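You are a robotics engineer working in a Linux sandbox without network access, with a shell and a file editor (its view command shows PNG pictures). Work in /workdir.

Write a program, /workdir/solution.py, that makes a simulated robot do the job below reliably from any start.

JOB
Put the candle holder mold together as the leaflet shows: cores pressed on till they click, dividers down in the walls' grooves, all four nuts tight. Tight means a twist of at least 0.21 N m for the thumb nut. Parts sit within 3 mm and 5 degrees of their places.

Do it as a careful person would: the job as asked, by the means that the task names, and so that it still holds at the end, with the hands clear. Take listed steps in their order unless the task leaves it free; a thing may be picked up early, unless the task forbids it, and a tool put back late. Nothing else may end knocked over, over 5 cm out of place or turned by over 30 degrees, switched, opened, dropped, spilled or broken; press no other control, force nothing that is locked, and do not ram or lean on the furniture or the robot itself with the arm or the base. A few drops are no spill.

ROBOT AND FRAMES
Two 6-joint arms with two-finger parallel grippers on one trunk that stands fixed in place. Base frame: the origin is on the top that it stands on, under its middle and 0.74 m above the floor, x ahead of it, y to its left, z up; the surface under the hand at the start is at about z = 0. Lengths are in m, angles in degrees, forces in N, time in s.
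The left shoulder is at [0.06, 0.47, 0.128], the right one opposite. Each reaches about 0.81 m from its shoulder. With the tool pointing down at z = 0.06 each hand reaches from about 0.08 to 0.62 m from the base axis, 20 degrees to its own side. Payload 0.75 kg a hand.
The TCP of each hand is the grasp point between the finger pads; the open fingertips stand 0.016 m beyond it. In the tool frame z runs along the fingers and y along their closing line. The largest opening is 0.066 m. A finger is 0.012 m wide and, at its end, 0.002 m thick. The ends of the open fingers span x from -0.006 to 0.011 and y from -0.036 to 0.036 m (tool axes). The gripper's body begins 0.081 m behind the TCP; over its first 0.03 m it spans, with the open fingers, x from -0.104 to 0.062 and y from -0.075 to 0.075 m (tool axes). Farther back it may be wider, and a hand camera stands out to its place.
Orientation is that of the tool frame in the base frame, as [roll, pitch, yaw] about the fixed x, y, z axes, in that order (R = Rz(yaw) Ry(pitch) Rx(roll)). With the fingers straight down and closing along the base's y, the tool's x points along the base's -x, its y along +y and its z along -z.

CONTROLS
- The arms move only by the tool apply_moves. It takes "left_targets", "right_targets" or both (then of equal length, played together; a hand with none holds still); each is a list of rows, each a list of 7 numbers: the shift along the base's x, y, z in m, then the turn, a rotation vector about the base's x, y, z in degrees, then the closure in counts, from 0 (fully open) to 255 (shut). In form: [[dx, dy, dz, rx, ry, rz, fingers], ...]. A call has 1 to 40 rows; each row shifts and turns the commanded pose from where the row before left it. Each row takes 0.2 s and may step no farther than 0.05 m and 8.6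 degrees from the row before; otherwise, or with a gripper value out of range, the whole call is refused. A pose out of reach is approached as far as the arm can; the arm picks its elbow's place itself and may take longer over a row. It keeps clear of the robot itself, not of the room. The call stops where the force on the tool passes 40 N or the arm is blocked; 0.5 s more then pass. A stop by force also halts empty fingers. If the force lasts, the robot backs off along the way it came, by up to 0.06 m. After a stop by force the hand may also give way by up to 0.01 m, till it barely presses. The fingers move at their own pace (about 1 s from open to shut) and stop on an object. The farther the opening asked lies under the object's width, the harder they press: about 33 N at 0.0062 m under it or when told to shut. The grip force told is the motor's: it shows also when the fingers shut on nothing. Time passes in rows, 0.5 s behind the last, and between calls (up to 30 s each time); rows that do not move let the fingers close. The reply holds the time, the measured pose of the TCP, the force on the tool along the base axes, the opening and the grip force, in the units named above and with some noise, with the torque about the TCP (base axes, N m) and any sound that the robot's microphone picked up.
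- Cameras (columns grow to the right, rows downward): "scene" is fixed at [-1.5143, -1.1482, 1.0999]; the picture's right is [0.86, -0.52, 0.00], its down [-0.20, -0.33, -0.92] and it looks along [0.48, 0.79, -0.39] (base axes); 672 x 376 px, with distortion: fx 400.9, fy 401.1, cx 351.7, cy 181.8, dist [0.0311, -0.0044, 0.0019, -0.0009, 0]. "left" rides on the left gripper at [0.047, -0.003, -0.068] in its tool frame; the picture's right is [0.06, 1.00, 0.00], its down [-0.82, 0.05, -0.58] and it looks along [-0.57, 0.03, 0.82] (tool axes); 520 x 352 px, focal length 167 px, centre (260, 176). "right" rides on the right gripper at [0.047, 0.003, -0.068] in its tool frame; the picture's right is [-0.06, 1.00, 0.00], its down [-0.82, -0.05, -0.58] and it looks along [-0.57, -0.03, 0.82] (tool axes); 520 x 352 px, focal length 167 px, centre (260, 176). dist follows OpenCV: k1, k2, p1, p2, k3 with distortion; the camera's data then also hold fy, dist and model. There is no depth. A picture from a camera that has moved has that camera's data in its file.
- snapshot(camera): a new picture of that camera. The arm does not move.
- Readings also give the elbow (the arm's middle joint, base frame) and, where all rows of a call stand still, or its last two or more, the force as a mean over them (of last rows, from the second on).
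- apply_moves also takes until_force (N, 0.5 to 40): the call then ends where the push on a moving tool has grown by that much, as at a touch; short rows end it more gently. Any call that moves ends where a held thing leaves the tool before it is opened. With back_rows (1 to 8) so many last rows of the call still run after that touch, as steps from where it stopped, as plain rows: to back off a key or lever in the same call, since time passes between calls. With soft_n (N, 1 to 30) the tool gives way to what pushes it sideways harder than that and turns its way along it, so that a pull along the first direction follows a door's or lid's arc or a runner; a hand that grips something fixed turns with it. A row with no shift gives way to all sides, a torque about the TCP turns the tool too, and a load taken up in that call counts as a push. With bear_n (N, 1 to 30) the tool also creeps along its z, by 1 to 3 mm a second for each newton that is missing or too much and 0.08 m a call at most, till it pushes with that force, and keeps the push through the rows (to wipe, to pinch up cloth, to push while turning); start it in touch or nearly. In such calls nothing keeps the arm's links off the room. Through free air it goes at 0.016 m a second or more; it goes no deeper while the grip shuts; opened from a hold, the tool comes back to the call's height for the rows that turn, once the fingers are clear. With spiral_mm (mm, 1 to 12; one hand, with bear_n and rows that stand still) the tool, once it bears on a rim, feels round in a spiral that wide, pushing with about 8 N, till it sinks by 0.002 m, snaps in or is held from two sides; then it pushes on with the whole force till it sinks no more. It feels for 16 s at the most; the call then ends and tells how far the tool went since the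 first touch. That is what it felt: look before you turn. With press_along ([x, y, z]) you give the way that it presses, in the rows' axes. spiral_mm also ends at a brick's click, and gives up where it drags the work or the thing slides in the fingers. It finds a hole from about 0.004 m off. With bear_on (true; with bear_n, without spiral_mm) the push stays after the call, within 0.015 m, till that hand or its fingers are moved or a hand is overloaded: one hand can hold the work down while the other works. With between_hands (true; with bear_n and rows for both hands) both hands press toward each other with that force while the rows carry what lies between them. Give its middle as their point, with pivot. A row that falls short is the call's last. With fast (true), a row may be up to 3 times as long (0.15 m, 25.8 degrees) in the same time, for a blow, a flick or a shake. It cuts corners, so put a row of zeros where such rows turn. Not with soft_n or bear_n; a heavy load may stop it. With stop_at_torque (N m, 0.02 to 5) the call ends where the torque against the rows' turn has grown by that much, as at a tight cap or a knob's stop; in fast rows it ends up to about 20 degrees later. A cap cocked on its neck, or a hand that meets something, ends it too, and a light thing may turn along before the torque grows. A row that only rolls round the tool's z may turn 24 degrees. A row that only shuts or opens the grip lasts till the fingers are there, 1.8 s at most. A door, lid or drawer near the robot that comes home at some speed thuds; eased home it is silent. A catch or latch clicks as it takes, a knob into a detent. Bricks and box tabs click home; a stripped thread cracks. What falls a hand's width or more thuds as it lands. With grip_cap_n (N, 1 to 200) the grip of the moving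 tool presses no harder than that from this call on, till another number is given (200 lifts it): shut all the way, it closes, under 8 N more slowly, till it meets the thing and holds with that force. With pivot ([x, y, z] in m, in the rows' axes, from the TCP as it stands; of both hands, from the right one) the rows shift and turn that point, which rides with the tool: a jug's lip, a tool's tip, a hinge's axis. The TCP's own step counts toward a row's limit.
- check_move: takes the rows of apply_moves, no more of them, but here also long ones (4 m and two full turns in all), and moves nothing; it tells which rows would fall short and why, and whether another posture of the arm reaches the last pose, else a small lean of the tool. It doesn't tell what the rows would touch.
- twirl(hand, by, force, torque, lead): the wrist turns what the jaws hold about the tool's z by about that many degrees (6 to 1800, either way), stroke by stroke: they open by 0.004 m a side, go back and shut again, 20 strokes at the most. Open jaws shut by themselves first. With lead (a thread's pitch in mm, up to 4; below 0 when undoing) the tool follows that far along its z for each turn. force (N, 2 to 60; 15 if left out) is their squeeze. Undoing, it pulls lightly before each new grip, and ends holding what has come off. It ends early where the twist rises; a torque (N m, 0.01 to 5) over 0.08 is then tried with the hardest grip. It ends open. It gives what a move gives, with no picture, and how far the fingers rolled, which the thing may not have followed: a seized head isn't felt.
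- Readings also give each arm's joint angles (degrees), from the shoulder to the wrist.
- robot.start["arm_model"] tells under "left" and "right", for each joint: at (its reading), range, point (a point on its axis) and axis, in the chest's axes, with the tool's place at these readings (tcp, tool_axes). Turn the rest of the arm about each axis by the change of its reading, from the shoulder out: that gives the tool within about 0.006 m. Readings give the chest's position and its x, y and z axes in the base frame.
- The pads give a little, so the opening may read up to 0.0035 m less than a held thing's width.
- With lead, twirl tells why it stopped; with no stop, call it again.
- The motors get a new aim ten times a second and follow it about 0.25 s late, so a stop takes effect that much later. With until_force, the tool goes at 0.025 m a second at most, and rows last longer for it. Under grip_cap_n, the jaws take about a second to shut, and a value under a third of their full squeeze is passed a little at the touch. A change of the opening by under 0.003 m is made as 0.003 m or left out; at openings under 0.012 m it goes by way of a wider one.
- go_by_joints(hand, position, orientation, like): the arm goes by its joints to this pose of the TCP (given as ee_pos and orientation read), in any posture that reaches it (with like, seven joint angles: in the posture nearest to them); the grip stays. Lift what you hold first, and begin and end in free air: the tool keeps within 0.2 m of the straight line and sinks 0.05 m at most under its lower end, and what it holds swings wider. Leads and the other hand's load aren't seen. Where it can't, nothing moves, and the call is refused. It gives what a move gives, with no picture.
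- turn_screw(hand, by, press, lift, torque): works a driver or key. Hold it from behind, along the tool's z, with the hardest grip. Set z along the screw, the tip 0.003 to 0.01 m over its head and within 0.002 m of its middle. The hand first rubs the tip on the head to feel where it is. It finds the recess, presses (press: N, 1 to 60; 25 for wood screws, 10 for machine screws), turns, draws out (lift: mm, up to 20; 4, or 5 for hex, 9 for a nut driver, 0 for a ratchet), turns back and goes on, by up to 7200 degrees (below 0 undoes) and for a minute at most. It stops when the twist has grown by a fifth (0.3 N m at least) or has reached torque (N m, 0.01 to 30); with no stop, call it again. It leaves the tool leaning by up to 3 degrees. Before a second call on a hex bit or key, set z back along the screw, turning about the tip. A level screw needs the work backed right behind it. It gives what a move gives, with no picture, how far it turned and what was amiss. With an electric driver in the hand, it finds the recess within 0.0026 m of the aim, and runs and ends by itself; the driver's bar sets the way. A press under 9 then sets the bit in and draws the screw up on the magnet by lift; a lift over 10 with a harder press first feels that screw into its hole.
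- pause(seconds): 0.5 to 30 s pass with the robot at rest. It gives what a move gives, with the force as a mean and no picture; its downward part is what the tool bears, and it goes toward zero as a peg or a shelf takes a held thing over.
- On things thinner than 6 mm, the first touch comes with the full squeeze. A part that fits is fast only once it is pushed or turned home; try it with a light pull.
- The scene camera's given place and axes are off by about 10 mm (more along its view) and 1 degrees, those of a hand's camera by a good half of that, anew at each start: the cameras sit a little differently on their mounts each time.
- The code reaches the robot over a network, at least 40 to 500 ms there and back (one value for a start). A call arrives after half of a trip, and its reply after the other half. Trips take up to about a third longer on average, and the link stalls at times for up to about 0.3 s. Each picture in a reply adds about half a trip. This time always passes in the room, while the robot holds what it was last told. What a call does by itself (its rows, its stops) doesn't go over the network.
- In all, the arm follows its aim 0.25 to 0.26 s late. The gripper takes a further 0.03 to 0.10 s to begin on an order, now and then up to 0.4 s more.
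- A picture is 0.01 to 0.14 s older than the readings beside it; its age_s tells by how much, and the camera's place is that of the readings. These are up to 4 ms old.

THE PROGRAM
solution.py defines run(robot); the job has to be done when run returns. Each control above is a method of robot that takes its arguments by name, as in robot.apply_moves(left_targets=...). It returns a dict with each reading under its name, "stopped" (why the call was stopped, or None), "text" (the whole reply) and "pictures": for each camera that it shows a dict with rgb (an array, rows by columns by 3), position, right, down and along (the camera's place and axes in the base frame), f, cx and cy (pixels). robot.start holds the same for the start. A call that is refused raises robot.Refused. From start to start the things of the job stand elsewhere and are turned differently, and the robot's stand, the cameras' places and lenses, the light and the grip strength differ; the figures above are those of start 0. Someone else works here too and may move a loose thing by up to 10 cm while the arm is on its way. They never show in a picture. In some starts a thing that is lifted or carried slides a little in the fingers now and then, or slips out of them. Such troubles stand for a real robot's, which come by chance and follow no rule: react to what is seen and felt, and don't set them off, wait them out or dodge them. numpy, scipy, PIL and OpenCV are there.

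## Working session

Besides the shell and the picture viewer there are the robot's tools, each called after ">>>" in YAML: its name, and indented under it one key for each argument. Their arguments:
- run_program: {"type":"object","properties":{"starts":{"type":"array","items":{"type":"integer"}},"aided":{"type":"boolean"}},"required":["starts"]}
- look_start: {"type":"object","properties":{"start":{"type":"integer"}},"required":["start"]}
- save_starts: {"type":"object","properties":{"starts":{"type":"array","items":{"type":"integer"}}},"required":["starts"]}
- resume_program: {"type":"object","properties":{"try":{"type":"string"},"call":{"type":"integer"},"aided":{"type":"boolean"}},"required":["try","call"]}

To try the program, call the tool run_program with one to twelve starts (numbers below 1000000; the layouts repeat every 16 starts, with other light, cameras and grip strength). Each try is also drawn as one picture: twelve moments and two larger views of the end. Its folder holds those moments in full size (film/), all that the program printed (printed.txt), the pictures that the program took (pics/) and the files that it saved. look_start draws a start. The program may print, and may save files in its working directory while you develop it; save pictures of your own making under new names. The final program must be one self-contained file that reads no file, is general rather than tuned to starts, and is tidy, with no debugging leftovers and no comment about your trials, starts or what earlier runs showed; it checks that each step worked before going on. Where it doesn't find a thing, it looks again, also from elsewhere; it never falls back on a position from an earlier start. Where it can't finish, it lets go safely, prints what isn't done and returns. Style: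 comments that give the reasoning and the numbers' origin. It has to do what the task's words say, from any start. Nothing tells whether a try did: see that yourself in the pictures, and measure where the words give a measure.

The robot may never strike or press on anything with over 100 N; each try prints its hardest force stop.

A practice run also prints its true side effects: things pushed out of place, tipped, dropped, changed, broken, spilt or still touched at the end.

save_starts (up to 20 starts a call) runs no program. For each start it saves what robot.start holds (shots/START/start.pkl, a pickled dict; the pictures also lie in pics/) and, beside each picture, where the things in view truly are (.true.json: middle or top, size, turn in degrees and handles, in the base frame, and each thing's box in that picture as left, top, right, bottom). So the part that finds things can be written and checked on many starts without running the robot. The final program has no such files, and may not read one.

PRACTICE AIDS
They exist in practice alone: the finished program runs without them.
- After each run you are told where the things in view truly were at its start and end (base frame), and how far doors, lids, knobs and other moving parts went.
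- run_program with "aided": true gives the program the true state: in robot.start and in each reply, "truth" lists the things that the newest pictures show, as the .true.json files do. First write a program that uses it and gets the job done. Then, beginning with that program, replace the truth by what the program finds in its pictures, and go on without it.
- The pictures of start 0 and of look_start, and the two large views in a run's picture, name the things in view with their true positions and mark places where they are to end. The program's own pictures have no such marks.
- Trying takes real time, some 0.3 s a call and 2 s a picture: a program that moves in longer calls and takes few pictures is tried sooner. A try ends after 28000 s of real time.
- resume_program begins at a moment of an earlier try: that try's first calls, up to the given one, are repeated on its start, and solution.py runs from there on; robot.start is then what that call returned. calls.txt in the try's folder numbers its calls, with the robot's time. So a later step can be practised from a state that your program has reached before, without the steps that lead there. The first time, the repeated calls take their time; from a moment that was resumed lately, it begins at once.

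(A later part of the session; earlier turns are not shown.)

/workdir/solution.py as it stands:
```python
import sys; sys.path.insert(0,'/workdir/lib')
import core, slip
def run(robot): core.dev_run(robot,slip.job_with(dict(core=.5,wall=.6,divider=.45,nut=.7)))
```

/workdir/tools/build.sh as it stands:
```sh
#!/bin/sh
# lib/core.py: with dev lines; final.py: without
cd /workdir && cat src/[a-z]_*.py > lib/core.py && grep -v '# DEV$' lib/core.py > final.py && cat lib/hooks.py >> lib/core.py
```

```bash
cd /workdir && cat src/d_arm.py src/e_survey.py src/f_plan.py
```

```text
# ------------------------------------------------------------------------- the arms

# Each joint is a spring with friction, as step tests of the joints show: it stays put while
# it lies within HOLD of where the spring wants it, and trails by DRAG while it moves.
HOLD = np.array([0.35, 0.80, 0.60, 0.30, 0.35, 0.40]) * DEG
DRAG = np.array([0.22, 0.55, 0.37, 0.08, 0.08, 0.15]) * DEG
STIFFNESS = np.array([200.0, 200.0, 200.0, 40.0, 40.0, 40.0])   # N m / rad
# The longest distance from shoulder to wrist is 0.606 m; sag and friction need the rest.
WRIST_REACH = 0.594


def yaw_and_lean(rotation):
    """Split a tool's orientation into a turn about z and then a lean from straight down."""
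    axis = np.cross(-UP, rotation[:, 2])
    sine = np.linalg.norm(axis)
    lean = axis / (sine + 1e-12) * math.atan2(sine, -rotation[2, 2])
    yaw = yaw_of(turn(-lean) @ rotation @ TOOL_DOWN)
    return yaw, turn(-yaw * UP) @ lean


def tool_pose(position, yaw, pitch=0.0):
    """The tool with its camera looking toward `yaw`, the fingers pitched that way by `pitch`."""
    return frame(turn(yaw * UP) @ turn([0, -pitch, 0]) @ TOOL_DOWN, position)


def pose_in(reply, side):
    roll, pitch, yaw = np.radians(reply[side + "_orientation"])
    return frame(turn(yaw * UP) @ turn([0, pitch, 0]) @ turn([roll, 0, 0]), reply[side + "_ee_pos"])


class Arm(Chain):
    """One arm with its camera.  Poses outside this class are true ones, not readings."""

    def __init__(self, robot, side):
        super().__init__(side)
        self.robot, self.side = robot, side
        self.offsets, self.closure, self.snaps = np.zeros(6), 0, 0
        self.balance, self.mask_margin, self.pairs = np.ones(3), 16, []
        self.note(robot.start)
        self.drag = DRAG
        self.rest = self.joints   # the readings at which the joints' springs would be slack
        self.nominal_mount = self.mount = np.eye(4)
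        self.shift = np.zeros(3)
        self.pairs.append((self.reading, View(self, robot.start["pictures"][side], 0).reported))
        self.relate_camera()
        self.mount = self.nominal_mount

    def note(self, reply):
        self.reply, self.reading = reply, pose_in(reply, self.side)
        self.joints = self.joints_for(self.reading)
        self.opening = reply[self.side + "_gripper_width"]
        self.force = np.array(reply[self.side + "_force"])  # DEV
        self.snaps += "snap" in reply["text"]
        return reply

    @property
    def tool(self):
        return self.forward(self.joints + self.offsets)[0]

    def relate_camera(self):
        """The reported camera rides on the reported tool, plus a small fixed shift in the base."""
        slopes = np.concatenate([np.c_[tool[:3, :3], np.eye(3)] for tool, _ in self.pairs]
                                + [np.c_[np.zeros((3, 3)), 0.2 * np.eye(3)]])
        spans = np.concatenate([camera[:3, 3] - tool[:3, 3] for tool, camera in self.pairs] + [np.zeros(3)])
        place, self.shift = np.split(np.linalg.lstsq(slopes, spans, rcond=None)[0], 2)
        rotation = np.mean([tool[:3, :3].T @ camera[:3, :3] for tool, camera in self.pairs], axis=0)
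        self.nominal_mount = frame(turn(turn_vector(rotation)), place)

    def reading_behind(self, camera):
        return upright(*-self.shift) @ camera @ inverse(self.nominal_mount)

    def look(self):
        view = View(self, self.robot.snapshot(camera=self.side)["pictures"][self.side], self.opening)
        self.pairs.append((self.reading, view.reported))
        return view

    def reaches(self, pose, roll_margin=12 * DEG):
        joints = self.joints_for(pose) - self.offsets
        margin = np.r_[[4 * DEG] * 5, roll_margin]
        return (np.all(joints > JOINT_LOW + margin) and np.all(joints < JOINT_HIGH - margin)
                and joints[4] > 20 * DEG and np.linalg.norm(self.wrist(pose)) < WRIST_REACH)

    def path(self, goal, step):
        """Poses on a straight line to the goal; the hand turns the way that its last joint allows."""
        start = self.tool
        (yaw, lean), (end_yaw, end_lean) = yaw_and_lean(start[:3, :3]), yaw_and_lean(goal[:3, :3])
        change = self.sense * (self.joints_for(goal) - self.joints - self.offsets)
        rough = change[0] - change[5]
        swing = rough + wrap(end_yaw - yaw - rough)
        shift = goal[:3, 3] - start[:3, 3]
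        angle = abs(swing) + np.linalg.norm(end_lean - lean)
        count = math.ceil(max(np.linalg.norm(shift) / step, angle / (6 * DEG), 1))
        # Rows at both ends are shorter, which spares a held part the jolt.
        shares = np.cumsum([0.5] + [1] * (count - 1) + [0.5]) / count if count > 1 else [1.0]
        return [frame(turn((yaw + s * swing) * UP) @ turn(lean + s * (end_lean - lean)) @ TOOL_DOWN,
                      start[:3, 3] + s * shift) for s in shares]

    def aim(self, rest):
        """The commanded pose under which gravity lets the arm hang at these joint readings."""
        elbow = UPPER_ARM[0] * math.cos(rest[1]) + UPPER_ARM[2] * math.sin(rest[1])
        forearm = FOREARM * math.sin(rest[1] + rest[2])
        # Degrees of sag per m of lever, fitted to commands and readings.
        sag = np.array([0, 1.5 * forearm + 4.0 * elbow, 2.4 * forearm, 0, 0, 0]) * DEG
        return self.forward(rest - sag)[0]

    def drive(self, rests, **options):
        """Play one row for each of these rest points."""
        for first in range(0, len(rests), 40):
            batch = rests[first:first + 40]
            aims = [self.aim(rest) for rest in [self.rest, *batch]]
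            rows = [np.r_[b[:3, 3] - a[:3, 3], turn_vector(b[:3, :3] @ a[:3, :3].T) / DEG].tolist()
                    + [self.closure] for a, b in zip(aims, aims[1:])]
            try:
                self.note(self.robot.apply_moves(**{self.side + "_targets": rows}, **options))
            except self.robot.Refused as refusal:
                raise Trouble(f"a move of the {self.side} arm was refused: {refusal}") from refusal
            self.rest = batch[-1]
            if self.reply["stopped"]:
                self.rest = self.joints
                if "stop_at_torque" not in options or "torque" not in self.reply["stopped"]:
                    raise Trouble(f"the {self.side} arm stopped: {self.reply['stopped']}")
                return

    def track(self, goals, step):
        """Joint readings along straight lines through the goals."""
        start = self.joints
        track = [start]
        for goal in goals:
            track += [self.joints_for(pose) - self.offsets for pose in self.path(goal, step)]
            self.joints = track[-1]
        self.joints = start
        return track

    def move(self, *goals, step=0.03, touching=False):
        """Go to the goals in turn, leading each joint by its drag.

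        The lead is taken back at the end, so that the arm does not creep on."""
        track = self.track(goals, step)
        rests, lead = [], np.zeros(6)
        for before, joints in zip(track, track[1:]):
            lead = np.clip(lead + 4 * (joints - before), -self.drag, self.drag)
            rests.append(joints + lead)
        self.drive(rests + [rests[-1]] * 2 + [track[-1]])
        if not touching:
            # Where a sliding joint came to rest tells how far off its spring and drag are reckoned.
            slid = np.abs(track[-1] - track[max(0, len(track) - 5)]) > 0.3 * DEG
            miss = slid * np.clip(self.joints - track[-1], -HOLD, HOLD)
            self.drag = np.clip(self.drag - 0.12 * miss * np.sign(lead), DRAG / 2, HOLD)
            self.rest = self.joints + np.clip(self.rest + 0.7 * miss - self.joints, -HOLD, HOLD)

    def error(self, goal):
        return goal[:3, 3] - self.tool[:3, 3]

    def press(self, force, point=(0, 0, 0)):
        """Let the joints' springs push a point of the tool downward from where it is."""
        tool, motions = self.forward(self.joints + self.offsets)
        rise = motions[2] + np.cross(motions[3:].T, carry(tool, point))[:, 2]
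        rest = self.joints - force * rise / STIFFNESS
        self.drive(list(np.linspace(self.rest, rest, 4)[1:]) + [rest] * 2)

    def set_opening(self, opening, **options):
        self.closure = int(round(255 * (1 - np.clip(opening / FULL_OPENING, 0, 1))))
        self.drive([self.rest], **options)


# -------------------------------------------------------------------------- survey

# Tool places (x, |y|, pitch) at 0.24 m height from which each arm sees its half of the table.
SURVEY = ((0.26, 0.38, 0), (0.42, 0.37, 14), (0.42, 0.17, 14), (0.29, 0.13, 0), (0.16, 0.21, -4))
SURVEY_HEIGHT = 0.24
# Hand turn against the arm's direction, height and pitch, for seeing one place from all sides.
POSTURES = ((-120, 0.21, 0), (-60, 0.15, -12), (0, 0.14, 12), (55, 0.22, 10), (120, 0.16, -6))


def park_pose(arm):
    return tool_pose((0.24, -0.42 * arm.sense, SURVEY_HEIGHT), 0)


def survey(arm, round_):
    """Pictures of the arm's half of the table; each round takes them from other angles."""
    views, yaw = [], (0, 30, -30)[round_ % 3] * arm.sense * DEG
    arm.move(park_pose(arm))
    arm.set_opening(FULL_OPENING)
    for x, y, pitch in SURVEY:
        arm.move(tool_pose((x, -y * arm.sense, SURVEY_HEIGHT), yaw, pitch * DEG), step=0.04)
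        views.append(arm.look())
    arm.move(park_pose(arm), step=0.04)
    return views


def balance_colours(arm, views):
    """Scale the channels so that the brown paper, which fills most of the table, has its standard colour."""
    table, samples = lattice((0.1, 0.5), (-0.5, 0.5), (0, 0)), []
    for view in views:
        local = carry(inverse(view.camera), table)
        pixels = view.project(local)
        column, row = pixels[view.shows(pixels) & (local[:, 2] > 0.02)].astype(int).T
        samples.append(view.raw[row, column] + 1.0)
    samples = np.concatenate(samples)
    red, green, blue = (samples * TABLE_COLOUR / np.median(samples, axis=0)).T
    paper = (red > green) & (red < 1.35 * green) & (blue > 0.6 * green) & (blue < 0.9 * green)
    arm.balance = TABLE_COLOUR / np.median(samples[paper & (green > 70)], axis=0)


def find_mount(arm, views):
    """Place the camera on the hand by the fingers' edges, which are the same in every picture."""
    blend = copy.copy(views[0])
    blend.raw = np.percentile([view.raw for view in views], 75, axis=0)
    for reach in (28, 16, 8, 4, 2):
        adjust([arm], finger_sightings([blend], reach), [], reach)
    arm.mask_margin = 3
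    for view in views:
        view.update()


def viewpoint(arm, place, roll, height, pitch):
    """The tool pose with one of the POSTURES from which the camera sees a place on the table."""
    toward = place - arm.shoulder
    pose = tool_pose((0, 0, height), math.atan2(toward[1], toward[0]) + arm.sense * roll * DEG, pitch * DEG)
    ray = pose[:3, :3] @ [-0.3, 0, 1]   # the middle of the picture's free part
    eye = carry(pose, arm.mount[:3, 3])
    pose[:2, 3] = place[:2] - (eye - ray * eye[2] / ray[2])[:2]
    return pose


def calibration_views(arm, plate):
    """Look at the plate with the hand turned all ways: that tells each joint's offset apart."""
    views = []
    for posture in POSTURES:
        pose = viewpoint(arm, plate.pose[:3, 3], *posture)
        pose[0, 3] = np.clip(pose[0, 3], 0.2, 0.36)   # clear of the mast and of the leaflet
        while not arm.reaches(raised(pose, 0.02), 0) and abs(pose[1, 3]) < 0.3:
            pose[1, 3] -= 0.01 * arm.sense
        arm.move(pose, step=0.04)
        views.append(arm.look())
    arm.move(park_pose(arm), step=0.04)
    return views


def rough_plate(views):
    evidence = from_above(colour_evidence(views, "plate"), PLATE_TOP)
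    matches = best_matches(evidence, SIZE["plate"], False, 1, 0.2)
    if not matches:
        raise Trouble("the base plate is not in sight")
    return Part("plate", matches[0][1])


def calibrate_on_plate(arms, views, plate):
    """Match the plate in each view by itself, from coarse to fine; then match all views at once."""
    for shift, angle, reaches in ((0.015, 4 * DEG, (26, 14, 7, 3)), (0.008, 2 * DEG, (14, 7, 3)),
                                  (0.003, 0.5 * DEG, (5, 3))):
        sightings = finger_sightings(views, 3)
        for view in views:
            fit = Fit(plate, [view], plate.pose, camera_doubt(view, plate.pose, shift, angle), reaches)
            if fit.good(60, 0.7):
                sightings.append((sight(view, plate, fit.pose, 2), plate))
        for reach in (24, 3):
            adjust(arms, sightings, [plate], reach)
        for view in views:
            view.update()
    if any(sum(sighting.view.arm is arm for sighting, part in sightings if part) < 3 for arm in arms):
        raise Trouble("too few pictures show the base plate clearly to calibrate on it")


def find_leaflet(views):
    """The leaflet's easel as a solid.  Seen from above, its foot is where the white paper begins."""
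    width, slope, height, depth = 0.42, 20 * DEG, 0.29, 0.08   # an A3 sheet, leaning back
    evidence = from_above(colour_evidence(views, "paper"), 0.005)
    evidence[:int((0.44 - MAP_CORNER[0]) / CELL)] = -1   # the grey plate and walls lie nearer
    strip = 0.03
    for _, foot in best_matches(evidence, (width, strip), False, 5, 0.2):
        foot = foot @ upright(0, 0, 0, -math.pi / 2)
        if foot[0, 3] < 0.63 and abs(foot[1, 3]) < 0.2 and abs(yaw_of(foot)) < 25 * DEG:
            sheet = foot @ upright(-strip / 2, 0) @ frame(turn([0, slope, 0]))
            return [(sheet @ upright(depth / 2, 0, height / 2), np.array([depth, width, height]) / 2, False)]
    return []


# ------------------------------------------------------------------------ planning

# The hand behind the fingers, in the tool frame: rail, camera, motor box and wrist.
HAND_BODY = np.concatenate([lattice((-0.03, 0.03), (-0.08, 0.08), (-0.115, -0.07)),
                            lattice((0.03, 0.065), (-0.015, 0.015), (-0.095, -0.065)),
                            lattice((-0.12, -0.04), (-0.033, 0.033), (-0.15, -0.095)),
                            lattice((-0.04, 0.04), (-0.04, 0.04), (-0.22, -0.16))])
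# The table, then the robot itself: the mast's foot, joint and column, and the arms' bases.
FIXTURES = [(upright(0.3, 0, -0.058), np.array([1, 1, 0.05]), False),
            (upright(0, 0, 0.02), np.array([0.056, 0.056, 0.025]), True),
            (upright(0, 0, 0.08), np.array([0.044, 0.044, 0.035]), True),
            (frame(turn([0, -12 * DEG, 0]), (-0.04, 0, 0.3)), np.array([0.022, 0.022, 0.2]), True),
            (upright(0.06, 0.47, 0.09), np.array([0.065, 0.065, 0.09]), True),
            (upright(0.06, -0.47, 0.09), np.array([0.065, 0.065, 0.09]), True)]
TRAVEL_HEIGHT = STUD_TOP + 0.022   # of the lowest point of the hand and its load

PAD = np.array([0.002, 0, 0.011])   # where the finger pads press, in the tool frame
# The pads' height on each part: the fingertips then clear the table, the rack and the cores.
PAD_HEIGHT = {"core": 0.009, "nut": 0.008, "wall": 0.027, "divider": 0.028}
LYING_PAD_HEIGHT = {"wall": 0.010, "divider": 0.0045}   # at a divider the tips touch its floor
# The room between a part and each finger while the hand comes to it, and while it leaves.
COMING, LEAVING = 0.009, 0.005
LEANS = np.array([0, -10, 10, -18, 18, -25, 25, -32, 32]) * DEG
# Two hands on one part lean away from each other, each this far from the part's middle.
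SHARED_LEAN, SHARED_SHIFT = 22 * DEG, 0.013
# The turns about the vertical after which a part is the same as before.
SPINS = {"core": np.arange(18) * 20 * DEG, "nut": np.arange(18) * 20 * DEG,
         "wall": [0.0], "divider": [0.0, math.pi]}


def hand_points(opening):
    fingers = [(x, s * y, TIP_Z - h) for h in (0, 0.008, 0.016, 0.028, 0.042, 0.06) for s in (-1, 1)
               for x in np.linspace(-0.004 - 0.33 * h, 0.010 + 0.2 * h, 3)
               for y in (opening / 2, opening / 2 + 0.003 + 0.43 * h)]
    return np.r_[fingers, HAND_BODY]


def aloft(pose, points):
    """The pose raised until these points of it pass over everything on the table."""
    return raised(pose, max(0.0, TRAVEL_HEIGHT - carry(pose, points)[:, 2].min()))


def grip_pose(part, flip, lean, shared=False):
    """The tool in a part's frame.  It can lean only about the line on which the fingers close."""
    along = -shared * SHARED_SHIFT * np.sign(lean) * math.cos(flip)
    height = (LYING_PAD_HEIGHT if part.lying else PAD_HEIGHT)[part.kind] + 0.003 * abs(math.sin(lean))
    pad = PAD * [part.kind != "nut", 1, 1]   # a nut lies on the wrist's axis
    return tool_pose((along, 0, height), flip, lean) @ upright(*-pad)


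class Obstacles:
    def __init__(self, solids):
        self.into = np.array([inverse(pose)[:3] for pose, _, _ in solids])
        self.half = np.array([half for _, half, _ in solids])[:, :, None]
        self.round = np.array([round_ for _, _, round_ in solids])

    def gaps(self, points):
        """The distance from each solid to the nearest of the points."""
        local = np.abs(self.into[:, :, :3] @ points.T + self.into[:, :, 3:])
        local[self.round, 0] = np.hypot(local[self.round, 0], local[self.round, 1])
        local[self.round, 1] = 0
        return np.sqrt(np.sum(np.maximum(local - self.half, 0) ** 2, axis=1).min(axis=1))

    def crowding(self, points, margin=0.014):
        """0 where all is farther off than the margin, and 1 for each solid that is touched."""
        return np.sum(np.maximum(1 - self.gaps(points) / margin, 0) ** 2)


def stance_cost(arm, tool, hand, load, obstacles):
    """How awkward a tool pose is: stretched, folded, twisted or hemmed in.  Infinite if impossible."""
    high = aloft(tool, load)
    if not (arm.reaches(high) and arm.reaches(tool)):
        return math.inf
    points = carry(tool, hand)
    if obstacles.gaps(points).min() < 0.002:
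        return math.inf
    reach, roll = np.linalg.norm(arm.wrist(high)), abs(arm.joints_for(tool)[5])
    return ((max(reach - 0.55, 0) / 0.05) ** 2 + (max(0.24 - reach, 0) / 0.08) ** 2
            + 0.2 * (roll / JOINT_HIGH[5]) ** 2 + 4 * obstacles.crowding(points))


def stances(arms, part, pose, room, obstacles, leans=LEANS, whim=0.0):
    """For each arm and grip, the least cost of holding the part at this pose, and the spin for it.

    A `whim` adds that much chance to the costs, so that what has failed is tried another way."""
    table, hand, spins = {}, hand_points(part.size[1] + 2 * room), SPINS[part.kind]
    if part.lying:
        leans, spins = (-SHARED_LEAN, SHARED_LEAN), [0.0]
        hand[:, 2] = np.minimum(hand[:, 2], TIP_Z - 0.005)   # the tips may touch what it lies on
    for flip in (0.0, math.pi) if len(spins) == 1 else (0.0,):
        for lean in leans:
            grip = grip_pose(part, flip, lean, part.lying)
            load = carry(inverse(grip), part.points())
            # Leaning forward lowers the camera, which then judges places less well.
            strain = (lean / (20 * DEG)) ** 2 * (0.6 if lean > 0 else 0.3)
            for arm in arms:
                cost, spin = min(
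                    (stance_cost(arm, pose @ upright(0, 0, 0, spin) @ grip, hand, load, obstacles)
                     + whim * random.random(), spin) for spin in spins)
                if cost < math.inf:
                    table[arm, flip, lean] = cost + strain, spin
    return table


def least_cost(table):
    return min((cost for cost, _ in table.values()), default=math.inf)


class Transfer:
    """The cheapest way for one hand to take a part from one table of stances to another."""

    def __init__(self, part, source, target, place):
        self.part, self.source, self.target, self.cost = part, source, target, math.inf
        for key in source:
            if key in target and source[key][0] + target[key][0] < self.cost:
                self.cost, self.arm = source[key][0] + target[key][0], key[0]
                self.grip, self.spin = grip_pose(part, *key[1:], part.lying), source[key][1]
                self.place = place @ upright(0, 0, 0, target[key][1])


def free_spots(part, obstacles):
    """Poses on the bare table between the arms where the part could stand for a while."""
    yaws = np.arange({"wall": 8, "divider": 4}.get(part.kind, 1)) * 45 * DEG
    spots = [upright(x, y, 0, yaw) for x in np.arange(0.12, 0.45, 0.035)
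             for y in np.arange(-0.315, 0.32, 0.035) for yaw in yaws]
    points = part.points()
    # Farther out lie the finished mosaic pieces and the tools, which are not mapped.
    return [spot for spot in spots if np.abs(carry(spot, points)[:, 1]).max() < 0.36
            and obstacles.gaps(carry(spot, points))[1:].min() > 0.018]


def route(arm, goal, points, obstacles):
    """Way points to a goal: up, across and down; by way of the open middle if turning needs room."""
    start, end = aloft(arm.tool, points), aloft(goal, points)
    ways = [[start, end]]
    for x, y in ((0.27, 0.12), (0.27, 0.22), (0.27, 0.33), (0.2, 0.25)):
        hubs = [frame(pose[:3, :3], (x, -y * arm.sense, pose[2, 3])) for pose in (start, end)]
        if all(arm.reaches(hub, 0) for hub in hubs):
            ways.append([start, *hubs, end])

    def cost(way):
        track = arm.track(way, 0.03)[len(arm.track(way[:1], 0.03)):]
        tools = [arm.forward(joints + arm.offsets)[0] for joints in track]
        return sum(0.002 + 0.05 * (not arm.reaches(tool, 0)) + obstacles.crowding(carry(tool, points), 0.02)
                   for tool in tools)
    return min(ways, key=cost) + [goal]
```

```bash
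cd /workdir && cat src/g_bench.py; sed -n 1,250p src/h_job.py
```

```text
# ----------------------------------------------------------- keeping track of things

class Bench:
    """The arms, and what is known of the things on the table."""

    def __init__(self, robot):
        self.arms = [Arm(robot, side) for side in ("left", "right")]
        self.plate, self.loose, self.leaflet, self.rack = None, [], [], []
        self.lost = []     # parts that are missing, each where it was last seen
        self.busy = None   # the arm that is out of its parking place
        self.rounds = 0    # how often the table has been surveyed

    @property
    def parts(self):
        return [self.plate, *self.plate.riders, *self.loose]

    def fitted(self, *kinds):
        return [rider for rider in self.plate.riders if rider.kind in kinds]

    def missing(self, kind):
        return COUNT[kind] - sum(part.kind == kind for part in self.parts)

    def obstacles(self, *but, clutter=False):
        solids = FIXTURES + self.leaflet + self.rack + solids_of(self.parts, *but)
        if clutter:
            # Clear cups, hard to see and 0.11 m high, may stand beyond the farthest part.
            edge = max([0.525] + [part.pose[0, 3] + 0.06 for part in self.loose])
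            solids.append((upright(edge + 0.2, 0, 0.05), np.array([0.2, 0.7, 0.06]), False))
        return Obstacles(solids)

    def travel(self, arm, goal, load=None):
        """Take the hand to a pose over the top of everything, once the other hand has made way."""
        if self.busy is not arm:
            self.park()
        self.busy, points = arm, hand_points(FULL_OPENING)
        if load:
            points = np.r_[points, carry(inverse(arm.tool) @ load.pose, load.points())]
        arm.move(*route(arm, goal, points, self.obstacles(load)), step=0.016 if load else 0.03)

    def park(self):
        if self.busy:
            self.travel(self.busy, park_pose(self.busy))
        self.busy = None

    def survey(self):
        self.rounds += 1
        return [view for arm in self.arms for view in survey(arm, self.rounds - 1)]

    def calibrate(self):
        """Find the cameras on the hands, the joints' offsets, and everything on the table."""
        for arm in self.arms:
            arm.move(park_pose(arm))
        views = self.survey()
        for arm in self.arms:
            own = [view for view in views if view.arm is arm]
            balance_colours(arm, own)
            find_mount(arm, own)
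        plate = rough_plate(views)
        for arm in self.arms:
            views += calibration_views(arm, plate)
            on_mount = step_between(arm.nominal_mount, arm.mount)
            arm.relate_camera()
            arm.mount = nudge(arm.nominal_mount, on_mount)
        for view in views:
            view.update()
        calibrate_on_plate(self.arms, views, plate)
        self.plate = plate
        # The parts that a first search finds sharpen the calibration for the second.
        for _ in range(2):
            self.find_loose(views)
            refine_calibration(self.arms, views, self.parts, (3, 2))
        self.leaflet = find_leaflet(views)
        # The rack is a block 0.018 m high with a slot every 0.036 m.
        self.rack = [(part.pose @ upright(0, 0, 0.003), np.array([0.031, 0.018, 0.009]), False)
                     for part in self.loose if part.floor == RACK_FLOOR]
        self.lost = [Part(kind, plate.pose) for kind in SEATS for _ in range(self.missing(kind))]
        log_truth(self)  # DEV

    def find_loose(self, views):
        """List the parts that stand upright on the table or in the rack."""
        self.loose = []
        for kind in ("wall", "core", "nut", "divider"):
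            floors = (RACK_FLOOR, 0.0) if kind == "divider" else (0.0,)
            for part in [part for floor in floors for part in detect(kind, views, self.parts, floor)]:
                part.floor = min(floors, key=lambda floor: abs(floor - part.pose[2, 3]))
                if (self.missing(kind) and abs(part.pose[2, 3] - part.floor) < 0.004
                        and not self.knows(part)):
                    part.put(part.level_pose())
                    self.loose.append(part)
        log('loose', [(p.kind, (p.pose[:3, 3] * 1e3).round().tolist()) for p in self.loose])  # DEV

    def knows(self, part):
        return any(other.kind == part.kind and np.linalg.norm(other.middle() - part.middle()) < 0.015
                   for other in self.parts)

    def find_mold(self, views):
        """Try the plate where it was, where its colour is, and under any wall at a fitted one's height."""
        def likely(kind, height):
            evidence = from_above(colour_evidence(views, kind), height, 2)
            return [pose for _, pose in best_matches(evidence, SIZE[kind], False, COUNT[kind], 0.1)]
        before, fits = self.plate.level_pose(), []
        under_walls = [wall @ upright(0, s * STUD_Y) for wall in likely("wall", WALL_TOP) for s in (-1, 1)]
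        for guess in [before] + likely("plate", PLATE_TOP) + under_walls:
            if guess[:3, 0] @ before[:3, 0] < 0:
                guess = guess @ upright(0, 0, 0, math.pi)
            self.plate.put(guess)
            fits.append(Fit(self.plate, views, guess, spread(0.01, 0.001, 0.1 * DEG, 3 * DEG), (8, 4, 2),
                            self.plate.riders, [self.plate] + self.fitted("core", "wall")))
        best = max(fits, key=lambda fit: fit.matched * fit.share)
        found = best.good(100, 0.5)
        self.plate.put(best.pose if found else before)
        log('find_mold', [(f.matched, f.expected) for f in fits], best.pose[:2, 3] * 1e3)  # DEV
        if not found:
            raise Trouble("the mold is not in sight")

    def look_around(self, place):
        """Near pictures of a place from all sides that the nearer arm can get to."""
        arm = min(self.arms, key=lambda arm: np.linalg.norm(place - arm.shoulder))
        views, hand, obstacles = [], hand_points(FULL_OPENING), self.obstacles()
        for posture in POSTURES:
            pose = viewpoint(arm, place, *posture)
            if stance_cost(arm, pose, hand, hand, obstacles) < 3:
                self.travel(arm, pose)
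                views.append(arm.look())
        return views

    def take_stock(self):
        """Look over the whole table anew, and closely wherever a part that is missing was last."""
        self.park()
        views, before = self.survey(), self.loose + self.lost
        self.find_mold(views)
        self.find_loose(views)
        self.lost = [part for part in before if self.missing(part.kind) and not self.knows(part)]
        for part in list(self.lost):
            if self.missing(part.kind):
                views += self.look_around(part.middle())
                found = detect_fallen(part, views, self.parts)
                log('fallen', part.kind, found and (found.lying, found.middle() * 1e3, round(tilt_of(found.pose) / DEG), round(yaw_of(found.pose) / DEG)))  # DEV
                if found:
                    self.loose.append(found)
                    self.lost.remove(part)
        log_truth(self)  # DEV

    def locate(self, view, part, shift=0.004, members=None):
        """Correct a part's place by a near view, in which it is known to about `shift`."""
        if part is self.plate and not members:
            members = [part] + self.fitted("core", "wall")
        if part.floor is None:
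            guess, covariance = part.pose, spread(shift, shift / 2, 2 * DEG, 2 * DEG)
        else:
            guess, covariance = part.level_pose(), spread(shift, 0.0005, 0.05 * DEG, shift / 0.2)
        fit = Fit(part, [view], guess, covariance + camera_doubt(view, guess, 0.0005, 0.15 * DEG),
                  (10, 5, 3, 2) if shift > 0.002 else (4, 3, 2), self.parts, members)
        log_fit('locate', part, guess, fit)  # DEV
        if fit.good():
            part.put(fit.pose)
        return fit


# ------------------------------------------------------------------------- the job

# The height above its seat at which a part first meets its pin, studs or grooves,
ENTRY = {"core": PIN_TOP - PLATE_TOP, "wall": STUD_TOP - PLATE_TOP, "divider": SIZE["wall"][2],
         "nut": STUD_TOP - WALL_TOP}
# how far off it may be and still go in, and how far from its middle it is guided.
CAPTURE = {"core": 0.0011, "wall": 0.002, "divider": 0.0008, "nut": 0.002}
GUIDED_AT = {"core": 0.0, "wall": STUD_X, "divider": SIZE["divider"][0] / 2, "nut": 0.0}
NUT_START = 0.008   # above its seat, where a nut rests on the first turn of the thread
HANDOVER = (0.29, 0.0, 0.2)   # in easy reach of both arms, and well above the mold
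FULL_GRIP = 200   # N; this lifts the cap
# The twist to be read at a tight nut: the 0.21 N m asked, 0.05 N m of friction in the wrist,
# and twice the reading's noise.
TIGHT = 0.32


class HoleSearch:
    """Where an opening may truly be, around where it is seen, given the places that missed it."""

    def __init__(self, capture):
        self.places = np.mgrid[-16:17, -16:17].reshape(2, -1).T * 0.00025
        self.capture = capture
        self.belief = np.exp(-0.5 * np.sum(self.places ** 2, axis=1) / (0.7 * capture) ** 2)

    def hit(self, place):
        """The chance that a part coming down at this place goes in, for each place of the opening."""
        distance = np.linalg.norm(self.places - place, axis=-1)
        return 0.6 / (1 + (distance / self.capture) ** 4)

    def missed(self, place):
        self.belief *= 1 - self.hit(place)

    def best(self):
        return self.places[np.argmax(self.hit(self.places[:, None]) @ self.belief)]


class Hold:
    """A part in a hand, from picking it up to letting it go."""

    def __init__(self, bench, arm, part, grip):
        self.bench, self.arm, self.part, self.grip = bench, arm, part, grip
        self.held = inverse(grip)   # the part in the tool frame

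    def goal(self, pose):
        return pose @ inverse(self.held)

    def follow(self):
        self.part.put(self.arm.tool @ self.held)

    def holds(self):
        """Whether the fingers are shut on the part's width; the pads give a little."""
        return self.arm.closure == 255 and -0.004 < self.arm.opening - self.part.size[1] < 0.0015

    def pick_up(self, room):
        self.bench.travel(self.arm, self.goal(raised(self.part.pose, 0.045)))
        self.take(room, UP)

    def take(self, room, back):
        """Look at the part from close by, come to it from the side `back`, and shut."""
        bench, arm, part = self.bench, self.arm, self.part
        arm.set_opening(part.size[1] + 2 * room)
        view = arm.look()
        found = bench.locate(view, part).good()
        keep(bench, view, 'above')  # DEV
        if not found:
            raise Trouble(f"the {part.kind} is not where it was")
        goal = self.goal(part.pose)
        arm.move(upright(*0.02 * back) @ goal)
        arm.move(goal, step=0.008, touching=part.lying)
        state(arm, 'at', goal)  # DEV
        if np.linalg.norm(arm.error(goal)) > 0.002:
            arm.move(goal, touching=part.lying)
            state(arm, 'again', goal)  # DEV
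        if np.linalg.norm(arm.error(goal)) > 0.005:
            raise Trouble(f"something is in the way of the fingers at the {part.kind}")
        self.held = inverse(arm.tool) @ part.pose
        arm.set_opening(0, grip_cap_n=FULL_GRIP)
        state(arm, 'shut', goal)  # DEV
        if not self.holds():
            raise Trouble(f"the fingers did not close on the {part.kind}")
        self.follow()

    def hand_over(self):
        """Pass a lying part to the other hand, which takes it by its faces; returns the new Hold.

        One hand cannot roll a part upright, as its body would meet the table.  So each of the
        two tilts by half of the quarter turn, toward its own side."""
        bench, giver, part = self.bench, self.arm, self.part
        taker = next(arm for arm in bench.arms if arm is not giver)
        place = upright(*HANDOVER, 0 if taker.side == "left" else math.pi) @ frame(turn([45 * DEG, 0, 0]))
        bench.travel(giver, self.goal(place), part)
        view = self.look()
        keep(bench, view, 'offer', part)  # DEV
        on_foot = frame(turn([-90 * DEG, 0, 0]), part.size * [0, -0.5, 0.5])
        righted = bench.loose[bench.loose.index(part)] = Part(part.kind, part.pose @ on_foot)
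        righted.floor = None
        lean = math.copysign(SHARED_LEAN, self.grip[0, 3])
        grip = min((grip_pose(righted, 0, lean, True), grip_pose(righted, math.pi, -lean, True)),
                   key=lambda grip: abs(taker.joints_for(righted.pose @ grip)[5]))
        hold, leaver = Hold(bench, taker, righted, grip), taker
        try:
            taker.move(*(hold.goal(righted.pose) @ upright(0, 0, -back) for back in (0.15, 0.045)))
            hold.take(0.012, -taker.tool[:3, 2])
            leaver, bench.busy = giver, taker
        finally:
            leaver.set_opening(leaver.opening + 2 * LEAVING)
            leaver.move(leaver.tool @ upright(0, 0, -0.04), step=0.01)
            leaver.move(leaver.tool @ upright(0, 0, -0.1), park_pose(leaver))
        return hold

    def look(self):
        """Measure how the part lies in the fingers.  It can slide and pivot between the pads only."""
        view, part = self.arm.look(), self.part
        slip = step_between(np.eye(4), self.held @ self.grip) * [1, 0, 1, 0, 1, 0]
        held = nudge(np.eye(4), slip) @ inverse(self.grip)
        # Its weight and the work push it up or down.  A round part is more apt to shift sideways,
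        # and a long one to pivot.
        down = view.tool[2, :3] * [-1, 0, -1]
        shift, swing = (0.002, 1.5 * DEG) if part.kind in ROUND else (0.0007, 3 * DEG)
        covariance = np.diag(np.square([shift, 0.0003, shift, 0.3 * DEG, swing, 0.3 * DEG]))
        covariance[:3, :3] += 0.003 ** 2 * np.outer(down, down)
        lever = adjoint(inverse(held) @ upright(*PAD))

        def fit_from(slid, pivot):
            guess = view.tool @ frame(turn([0, pivot * DEG, 0]), PAD + slid * down) @ upright(*-PAD) @ held
            return Fit(part, [view], guess, lever @ covariance @ lever.T, (8, 4, 3, 2), self.bench.parts)
        fit, share = fit_from(0, 0), 0.6
        if not fit.good(share=share):
            # It may have slid or pivoted far, but to believe that takes a better match.
            fits = [fit_from(slid, pivot) for slid in (0, 0.005, 0.01) for pivot in (0, -15, 15)]
            fit, share = max(fits, key=lambda fit: fit.matched * fit.share), 0.7
        log_fit('inhand', part, view.tool @ self.held, fit)  # DEV
        if fit.good(share=share):
            self.held = inverse(view.tool) @ fit.pose
        self.follow()
        return view

    def let_go(self):
        arm = self.arm
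        arm.press(0)
        self.follow()
        arm.set_opening(self.part.size[1] + 2 * LEAVING)
        arm.move(aloft(arm.tool, hand_points(arm.opening)), step=0.012)

    def set_down(self, place):
        """Stand the part on the table, and see that it stays standing."""
        bench, arm, part = self.bench, self.arm, self.part
        bench.travel(arm, self.goal(raised(place, 0.025)), part)
        view = self.look()
        keep(bench, view, 'spot')  # DEV
        arm.move(self.goal(raised(place, -0.001)), step=0.004, touching=True)
        arm.press(5, self.held[:3, 3])
        self.follow()
        state(arm, 'down', self.goal(place))  # DEV
        if part.pose[2, 3] > 0.005:
            raise Trouble(f"something lies where the {part.kind} was to stand")
        self.let_go()
        part.floor, view = 0.0, arm.look()
        if not bench.locate(view, part).good():
            raise Trouble(f"the {part.kind} does not stand where it was put")
        if part.kind == "wall" and not part.lying:
            face_grooves(part, [view])

    def put_aside(self):
        """Set the part down on the free spot that suits the present grip best."""
        part, obstacles = self.part, self.bench.obstacles(self.part, clutter=True)
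        hand, load = hand_points(part.size[1] + 2 * COMING), carry(self.held, part.points())
        spots = [spot @ upright(0, 0, 0, spin) for spot in free_spots(part, obstacles)
                 for spin in SPINS[part.kind]]
        costs = [stance_cost(self.arm, self.goal(spot), hand, load, obstacles) + gap(spot, part.pose)
                 + obstacles.crowding(carry(spot, part.points()), 0.04) for spot in spots]
        if min(costs, default=math.inf) == math.inf:
            raise Trouble(f"there is no room to put the {part.kind} down")
        self.set_down(spots[np.argmin(costs)])

    def aim(self, seat, shift=0.001):
        """Measure the part and the mold in one picture; returns the part's place over its seat."""
        bench = self.bench
        view = self.look()
        fit = bench.locate(view, bench.plate, shift)
        if self.part.kind == "divider":
            bench.locate(view, bench.plate, 0.0005, bench.fitted("wall"))
        keep(bench, view, 'aim', self.part)  # DEV
        if fit.expected > 60 and fit.share < 0.3:
            raise Trouble("the mold is not where it was")
        return self.over(seat)

    def over(self, seat):
        """The part's level offset from its seat, and the height of its higher end."""
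        self.follow()
        reach = GUIDED_AT[self.part.kind]
        ends = carry(inverse(self.bench.plate.pose @ seat) @ self.part.pose, [(reach, 0, 0), (-reach, 0, 0)])
        return ends[:, :2].mean(axis=0), ends[:, 2].max()

    def seat_goal(self, seat, offset, height):
        return self.goal(self.bench.plate.pose @ seat @ upright(*offset, height))

    def enter(self, seat):
        """Bring the part onto its pin, studs or grooves; where it lands on a rim, lift and try beside."""
        bench, arm, kind = self.bench, self.arm, self.part.kind
        entry, search = ENTRY[kind], HoleSearch(CAPTURE[kind])
        bench.travel(arm, self.seat_goal(seat, (0, 0), TRAVEL_HEIGHT - seat[2, 3]), self.part)
        self.aim(seat, 0.004)
        # Coming in from the side keeps the first joint sliding; it would stick on a small correction.
        outward = self.part.pose[:3, 3] - arm.shoulder
        aside = upright(*np.cross(UP, outward) / np.linalg.norm(outward) * 0.005)
        errors = [np.zeros(2)]
        for attempt in range(10):
            # Part of each miss is the arm's own habit, part is skidding on the rim.
            offset = search.best()
            aim = offset - 0.6 * np.mean(errors, axis=0)
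            arm.move(aside @ self.seat_goal(seat, aim, entry + 0.014), step=0.012)
            self.aim(seat)
            arm.move(self.seat_goal(seat, aim, entry + 0.007), self.seat_goal(seat, aim, entry - 0.007),
                     step=0.003, touching=True)
            log('  landed', kind, attempt, 'aim', aim * 1e3, 'at', self.over(seat)[0] * 1e3, round((self.over(seat)[1] - entry) * 1e3, 1))  # DEV
            landed, height = self.aim(seat)
            log('  seen', landed * 1e3, round((height - entry) * 1e3, 1))  # DEV
            if height < entry - (0.002 if kind == "nut" else 0.003) and self.go_home(seat):
                return
            search.missed(offset)
            errors.append(np.clip(landed - aim, -0.003, 0.003))
            arm.move(self.seat_goal(seat, self.over(seat)[0], entry + 0.006), step=0.004, touching=True)
        raise Trouble(f"the {kind} does not go into its place")

    def go_home(self, seat):
        """Take a part that has entered all the way down; tells whether it got there."""
        arm, kind, middle = self.arm, self.part.kind, self.held[:3, 3]
        if kind == "nut":
            for force in (6, 10, 14):   # the stud's cone has to push the arm aside against its friction
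                arm.press(force, middle)
                log('  nut at', force, self.over(seat))  # DEV
                if self.over(seat)[1] < ENTRY[kind] - 0.005:
                    return True
            return False
        if kind == "core":
            snaps = arm.snaps
            for force in range(6, 35, 4):   # it clicks at about 17 N, and friction takes up to 10 N
                arm.press(force, middle)
                log('  press', force, self.over(seat), arm.force)  # DEV
                if arm.snaps > snaps:
                    return True
            arm.press(0)
            return False
        # Walls and dividers slide freely once both ends are in: go on for as long as they follow.
        height = self.over(seat)[1]
        while height > 0.005:
            below = max(height - 0.02, -0.001)
```

```bash
cd /workdir && sed -n 251,530p src/h_job.py
```

```text
            arm.move(self.seat_goal(seat, self.over(seat)[0], below), step=0.004, touching=True)
            before, height = height, self.aim(seat)[1]
            log('  sunk', round(height * 1e3, 1), self.over(seat)[0] * 1e3, arm.force)  # DEV
            if height > before - 0.004:
                break
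        if height > 0.012:
            return False
        arm.press(8 if height < 0.005 else 14, middle)   # this squares it if only one end is down
        return True

    def fit(self, seat):
        """Put the part in its seat, let go, and see that it sits there."""
        bench, part = self.bench, self.part
        self.enter(seat)
        self.let_go()
        view = self.arm.look()
        mold_seen = bench.locate(view, bench.plate, 0.002).good()
        seat = raised(seat, NUT_START) if part.kind == "nut" else seat
        fit = Fit(part, [view], part.pose, spread(0.002, 0.003, 1.5 * DEG, 1 * DEG), (6, 3, 2), bench.parts)
        log_fit('check', part, bench.plate.pose @ seat, fit)  # DEV
        keep(bench, view, 'done', part)  # DEV
        # Its place is held to about 1 mm by pin, studs or grooves, so a part is either in or well out.
        off = np.abs(step_between(bench.plate.pose @ seat, fit.pose)[:3]).max()
        if mold_seen and not (fit.good() and off < 0.0045):
            raise Trouble(f"the {part.kind} has not stayed in its place")
        part.seat = seat
        bench.loose.remove(part)
        bench.plate.riders.append(part)
        bench.plate.put(bench.plate.pose)


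class Wrench:
    """A hand that turns a nut down its stud, stroke by stroke, with its last joint."""

    def __init__(self, bench, nut):
        self.bench, self.nut = bench, nut
        self.opening = nut.size[1] + 2 * COMING
        obstacles, hand = bench.obstacles(nut), hand_points(self.opening)
        sweeps = []
        for arm in bench.arms:
            rolls = np.arange(-160, 161, 10) * DEG
            free = [stance_cost(arm, self.tool_at(arm, roll, 0), hand, hand, obstacles) < math.inf
                    and obstacles.gaps(carry(self.tool_at(arm, roll, 0), HAND_BODY)).min() > 0.012
                    for roll in rolls]
            for first in range(len(rolls)):
                count = (free[first:] + [False]).index(False)
                if count > 3:
                    span = rolls[[first, first + count - 1]]
                    reach = np.linalg.norm(arm.wrist(self.tool_at(arm, 0, 0)))
                    sweeps.append((min(span[1] - span[0], 240 * DEG) - 5 * reach, arm, span))
        if not sweeps:
            raise Trouble("no hand has room to turn the nut")
        _, self.arm, span = max(sweeps, key=lambda sweep: sweep[0])
        self.start, self.end = span[::self.arm.sense]   # clockwise, seen from above
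        log('wrench', self.arm.side, self.start / DEG, self.end / DEG)  # DEV

    def tool_at(self, arm, roll, height):
        """The upright tool on a nut that is this far above its seat, with the last joint at `roll`."""
        place = carry(self.bench.plate.pose, [*self.nut.seat[:2, 3], WALL_TOP + height + TIP_Z + 0.005])
        toward = place - arm.shoulder
        return tool_pose(place, math.atan2(toward[1], toward[0]) - arm.sense * roll)

    def roll(self, to, step, **options):
        arm = self.arm
        change = np.r_[0, 0, 0, 0, 0, to - arm.offsets[5] - arm.rest[5]]
        count = math.ceil(abs(change[5]) / step)
        arm.drive([arm.rest + change * (i + 1) / count for i in range(count)], **options)

    def look(self, shift):
        """Measure the mold, and how far above its seat the nut still is."""
        bench, nut = self.bench, self.nut
        view = self.arm.look()
        if not any(bench.locate(view, bench.plate, doubt).good() for doubt in (shift, 0.015)):
            raise Trouble("the mold is not where it was")
        fit = Fit(nut, [view], nut.pose, spread(0.001, 0.002, 0.3 * DEG, 0.1 * DEG), (5, 3, 2), bench.parts)
        log_fit('nut', nut, bench.plate.pose @ upright(*nut.seat[:2, 3], WALL_TOP), fit)  # DEV
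        keep(bench, view, 'nut', nut)  # DEV
        if not fit.good(share=0.5):
            rim = carry(inverse(view.camera) @ nut.pose, ring(nut.size * UP, 0.009, 12, "nut")[:, :3])
            column, row = np.clip(view.project(rim), 0, np.array(view.fingers.shape[::-1]) - 1).astype(int).T
            if not colour_mask(view, "nut")[row, column].any():
                bench.plate.riders.remove(nut)
                bench.lost.append(nut)
            raise Trouble("the nut does not sit on its stud")
        nut.seat[2, 3] = (inverse(bench.plate.pose) @ fit.pose)[2, 3]
        bench.plate.put(bench.plate.pose)
        return nut.seat[2, 3] - WALL_TOP

    def grip(self, height, force, shift=0.0):
        """Come down on the nut and shut; tells whether the pads hold it, clear of the wall."""
        arm = self.arm
        goal = self.tool_at(arm, self.start, np.clip(height - 0.0015, 0, 0.008)) @ upright(-shift, 0)
        arm.move(goal, step=0.004)
        for _ in range(2):
            if np.linalg.norm(arm.error(goal)) > 0.002:
                arm.move(raised(goal, 0.01), step=0.008)
                arm.move(goal, step=0.004)
        arm.set_opening(0, grip_cap_n=force)
        state(arm, 'gripped', goal)  # DEV
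        tip = carry(inverse(self.bench.plate.pose) @ arm.tool, [0, 0, TIP_Z])
        return abs(arm.opening - self.nut.size[1]) < 0.0015 and tip[2] > WALL_TOP + 0.0015

    def rise(self):
        """Let go, and swing back for the next stroke well above the wall."""
        arm = self.arm
        arm.set_opening(self.opening)
        arm.move(upright(0, 0, self.tool_at(arm, 0, 0.019)[2, 3] - arm.tool[2, 3]) @ arm.tool, step=0.008)
        self.roll(self.start, 22 * DEG)

    def run_down(self):
        """Quick strokes with a light grip, which slips before it could harm the thread."""
        arm, lowest, idle = self.arm, math.inf, 0
        while idle < 6:
            height = self.look(0.003)
            lowest, idle = (height, 0) if height < lowest - 0.0005 else (lowest, idle + 1)
            met = False
            if self.grip(height, 10):
                arm.press(4 if height > 0.006 else 1)   # the thread catches under a light push
                self.roll(self.end, (15 if height > 0.0025 else 5) * DEG, stop_at_torque=0.1)
                met = arm.reply["stopped"]
            state(arm, f'turned False {bool(met)} False {arm.reply[arm.side + "_ft_torque"]} {arm.joints[5] / DEG:.0f}')  # DEV
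            self.rise()
            if met and self.look(0.003) < 0.0015:
                return
        if lowest > 0.0015:
            raise Trouble("the nut does not run down its thread")

    def pull_tight(self):
        """Short strokes with the full grip, until two of them have met the twist of a tight nut.

        The pads slip over the nut's twelve corners soon after that, so no stroke can strip the
        thread.  They bite best with their middle, which lies 3 mm beside the wrist's axis."""
        arm, proofs = self.arm, 0
        for _ in range(8):
            self.look(0.006)
            twists = [0.0]
            if self.grip(0, FULL_GRIP, 0.003):
                for angle in np.arange(9, 37, 9) * DEG:
                    self.roll(self.start + arm.sense * angle, 4.5 * DEG)
                    twists.append(arm.reply[arm.side + "_ft_torque"][2])
            log('  twists', [round(t, 2) for t in twists])  # DEV
            self.rise()
            proofs += max(twists) >= TIGHT
            if proofs == 2 and self.look(0.006) < 0.0015:
                return
        raise Trouble("the nut does not get tight")

    def tighten(self):
        bench, arm = self.bench, self.arm
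        bench.travel(arm, self.tool_at(arm, self.start, 0.025))
        arm.set_opening(self.opening)
        self.run_down()
        self.pull_tight()
        self.nut.tight = True


class Job:
    """Takes the leaflet's steps in order, and starts a step afresh when it has gone wrong."""

    def __init__(self, robot):
        self.bench, self.hold = Bench(robot), None
        self.setbacks = 0   # since the last part went into its place

    def free_seats(self, kind):
        fitted = self.bench.fitted(kind) if self.bench.plate else []
        return [seat for seat in SEATS[kind] if all(gap(seat, part.seat) > 0.01 for part in fitted)]

    def slack_nuts(self):
        return [nut for nut in self.bench.fitted("nut") if not nut.tight] if self.bench.plate else []

    def to_do(self):
        return [kind for kind in SEATS if self.free_seats(kind)]

    def plan(self, kind, room, wary):
        """The easiest transfer of a loose part to a free seat, or else to where that gets easy.

        Returns it, and whether it goes to the seat.  Unless `wary`, the hand may brush fallen parts."""
        bench, whim = self.bench, max(self.setbacks - 1, 0)
        brushed = [part for part in bench.loose if part.floor is None and not wary]
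        transfers = []
        for part in [part for part in bench.loose if part.kind == kind]:
            obstacles = bench.obstacles(part, *brushed, clutter=wary)
            source = stances(bench.arms, part, part.pose, room, obstacles, whim=whim)
            if part.lying and source:
                return Transfer(part, source, source, part.pose), False
            for seat in self.free_seats(kind) if source else ():
                target = stances(bench.arms, part, bench.plate.pose @ seat, LEAVING, obstacles, whim=whim)
                transfers.append(Transfer(part, source, target, seat))
        # A fallen part goes first, as it may lie in the way of the others.
        transfers = [transfer for transfer in transfers if transfer.part.floor is None] or transfers
        if not transfers:
            return None, False
        best = direct = min(transfers, key=lambda transfer: transfer.cost)
        cost, relay = direct.cost, 3.0   # what setting down and taking up again is worth in awkwardness
        if cost > 2 * relay:
            whole = min(transfers, key=lambda each: least_cost(each.source) + least_cost(each.target))
            part, obstacles = whole.part, bench.obstacles(whole.part, clutter=True)
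            for spot in free_spots(part, obstacles):
                there = stances(bench.arms, part, spot, COMING, obstacles, LEANS[:5])
                first, second = Transfer(part, whole.source, there, spot), Transfer(part, there, whole.target, spot)
                if first.cost + second.cost + relay < cost:
                    best, cost = first, first.cost + second.cost + relay
        log('plan', kind, best.arm.side, 'direct' if best is direct else 'relay', round(cost, 1), 'from', best.part.pose[:2, 3] * 1e3, 'to', best.place[:2, 3] * 1e3, 'lean', round(math.asin(best.grip[0, 2]) / DEG)) if cost < math.inf else 0  # DEV
        return (best if cost < math.inf else None), best is direct

    def bring(self, kind):
        """Take a part of this kind to its seat, or one stage toward it; tells which."""
        for room, wary in ((COMING, True), (0.004, False)):
            transfer, to_seat = self.plan(kind, room, wary)
            if transfer:
                break
        else:
            raise Trouble(f"no {kind} is in sight that a hand could bring to its place")
        part = transfer.part
        part.put(part.pose @ upright(0, 0, 0, transfer.spin))
        self.hold = Hold(self.bench, transfer.arm, part, transfer.grip)
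        self.hold.pick_up(room)
        if to_seat:
            self.hold.fit(transfer.place)
        elif part.lying:
            log('plan', kind, transfer.arm.side, 'handover', room)  # DEV
            self.hold = self.hold.hand_over()
            self.hold.put_aside()
        else:
            self.hold.set_down(transfer.place)
        self.hold = None
        return to_seat

    def free_hands(self):
        """Put down what is held, open the fingers and park the arms."""
        hold, self.hold = self.hold, None
        if hold and hold.arm.closure == 255:
            hold.follow()
            if hold.holds():
                with contextlib.suppress(Trouble):
                    hold.put_aside()
        arm = self.bench.busy
        if arm and arm.closure == 255:
            arm.set_opening(arm.opening + 2 * LEAVING)
        self.bench.park()

    def run(self):
        bench, trouble, stages = self.bench, None, 0
        while (self.to_do() or self.slack_nuts()) and self.setbacks < 7 and stages < 7:
            try:
                if not bench.plate:
                    bench.calibrate()
                elif trouble:
                    self.free_hands()
                    bench.take_stock()
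                trouble = None
                if self.slack_nuts():
                    Wrench(bench, self.slack_nuts()[0]).tighten()
                elif not self.bring(self.to_do()[0]):
                    stages += 1
                    continue
                self.setbacks = stages = 0
            except Trouble as setback:
                log('TROUBLE', setback)  # DEV
                trouble, self.setbacks = setback, self.setbacks + 1
        with contextlib.suppress(Trouble):
            self.free_hands()
        self.report(trouble)

    def report(self, trouble):
        left = [f"{len(self.free_seats(kind))} {kind}(s) not fitted" for kind in self.to_do()]
        left += ["a nut not tight" for _ in self.slack_nuts()]
        print(f"Not done: {', '.join(left)}.  Last trouble: {trouble}." if left else
              "The mold is together, and all four nuts are tight.")


def run(robot):
    Job(robot).run()
```

```bash
cd /workdir && cat tools/t_cam.py | head -60; cp solution.py tmp/shim_stress.py; sh tools/build.sh; cp final.py solution.py; python3 -c "import ast;ast.parse(open('solution.py').read())"; grep -n "VERBOSE\|log(" solution.py | head
```

```text
"""replay calibrate with spoiled pictures: t_cam.py MODE RUN..."""
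import sys,pickle,time; sys.path.insert(0,'/workdir/lib')
import core as c, dev, numpy as np, cv2
c.log=lambda *a:None; c.log_truth=lambda b:None
MODES=dict(plain={},cyan=dict(gain=(.72,1.08,1.32)),warm=dict(gain=(1.3,1,.68)),green=dict(gain=(.8,1.2,.8)),magenta=dict(gain=(1.2,.8,1.2)),
  dark=dict(gain=(.45,.45,.45),noise=3),bright=dict(gain=(1.35,1.35,1.35)),blur=dict(blur=1.3),noise=dict(noise=9),pale=dict(sat=.75),vivid=dict(sat=1.3))
def spoil(im,rng,gain=(1,1,1),blur=0,noise=0,sat=1):
    im=np.float32(im)
    if blur: im=cv2.GaussianBlur(im,(0,0),blur)
    g=im.mean(2,keepdims=True); im=(g+sat*(im-g))*gain+rng.normal(0,1,im.shape)*noise
    return np.uint8(np.clip(im+.5,0,255))
def go(mode,run):
    f=open(f'/workdir/runs/{run}/log.pkl','rb'); L=[pickle.load(f) for _ in range(60)]; rng=np.random.default_rng(0); T={}
    for n,k,r in L[:51]:
        for p in r.get('pictures',{}).values(): p['rgb']=spoil(p['rgb'],rng,**MODES[mode])
        for t in r.get('truth',[]):
            if t['name'] in dev.KIND: T[t['name'],tuple(np.round(np.array(t['centre'])*100))]=t
    dev.load=lambda run:L; R=dev.Replay(run); b=c.Bench(R)
    try: b.calibrate()
    except c.Trouble as e: return f'TROUBLE {e}',b
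    err=[min(np.linalg.norm((p.middle()-t['centre'])[:2]) for t in T.values() if dev.KIND[t['name']]==p.kind) for p in b.parts]
    return f"max err {max(err)*1e3:.0f} miss {[p.kind for p in b.lost]} leaflet {len(b.leaflet)}",b
if __name__=='__main__':
    for mode in sys.argv[1].split(','):
        for run in sys.argv[2:]:
            t=time.time(); s,b=go(mode,run); print(mode,run,s,'off',(np.r_[b.arms[0].offsets[3:],b.arms[1].offsets[3:]]/c.DEG).round(1),flush=True)
451:        return found, offsets - EDGE_BIAS * np.tanh(2 * np.log(inner / outer))
```

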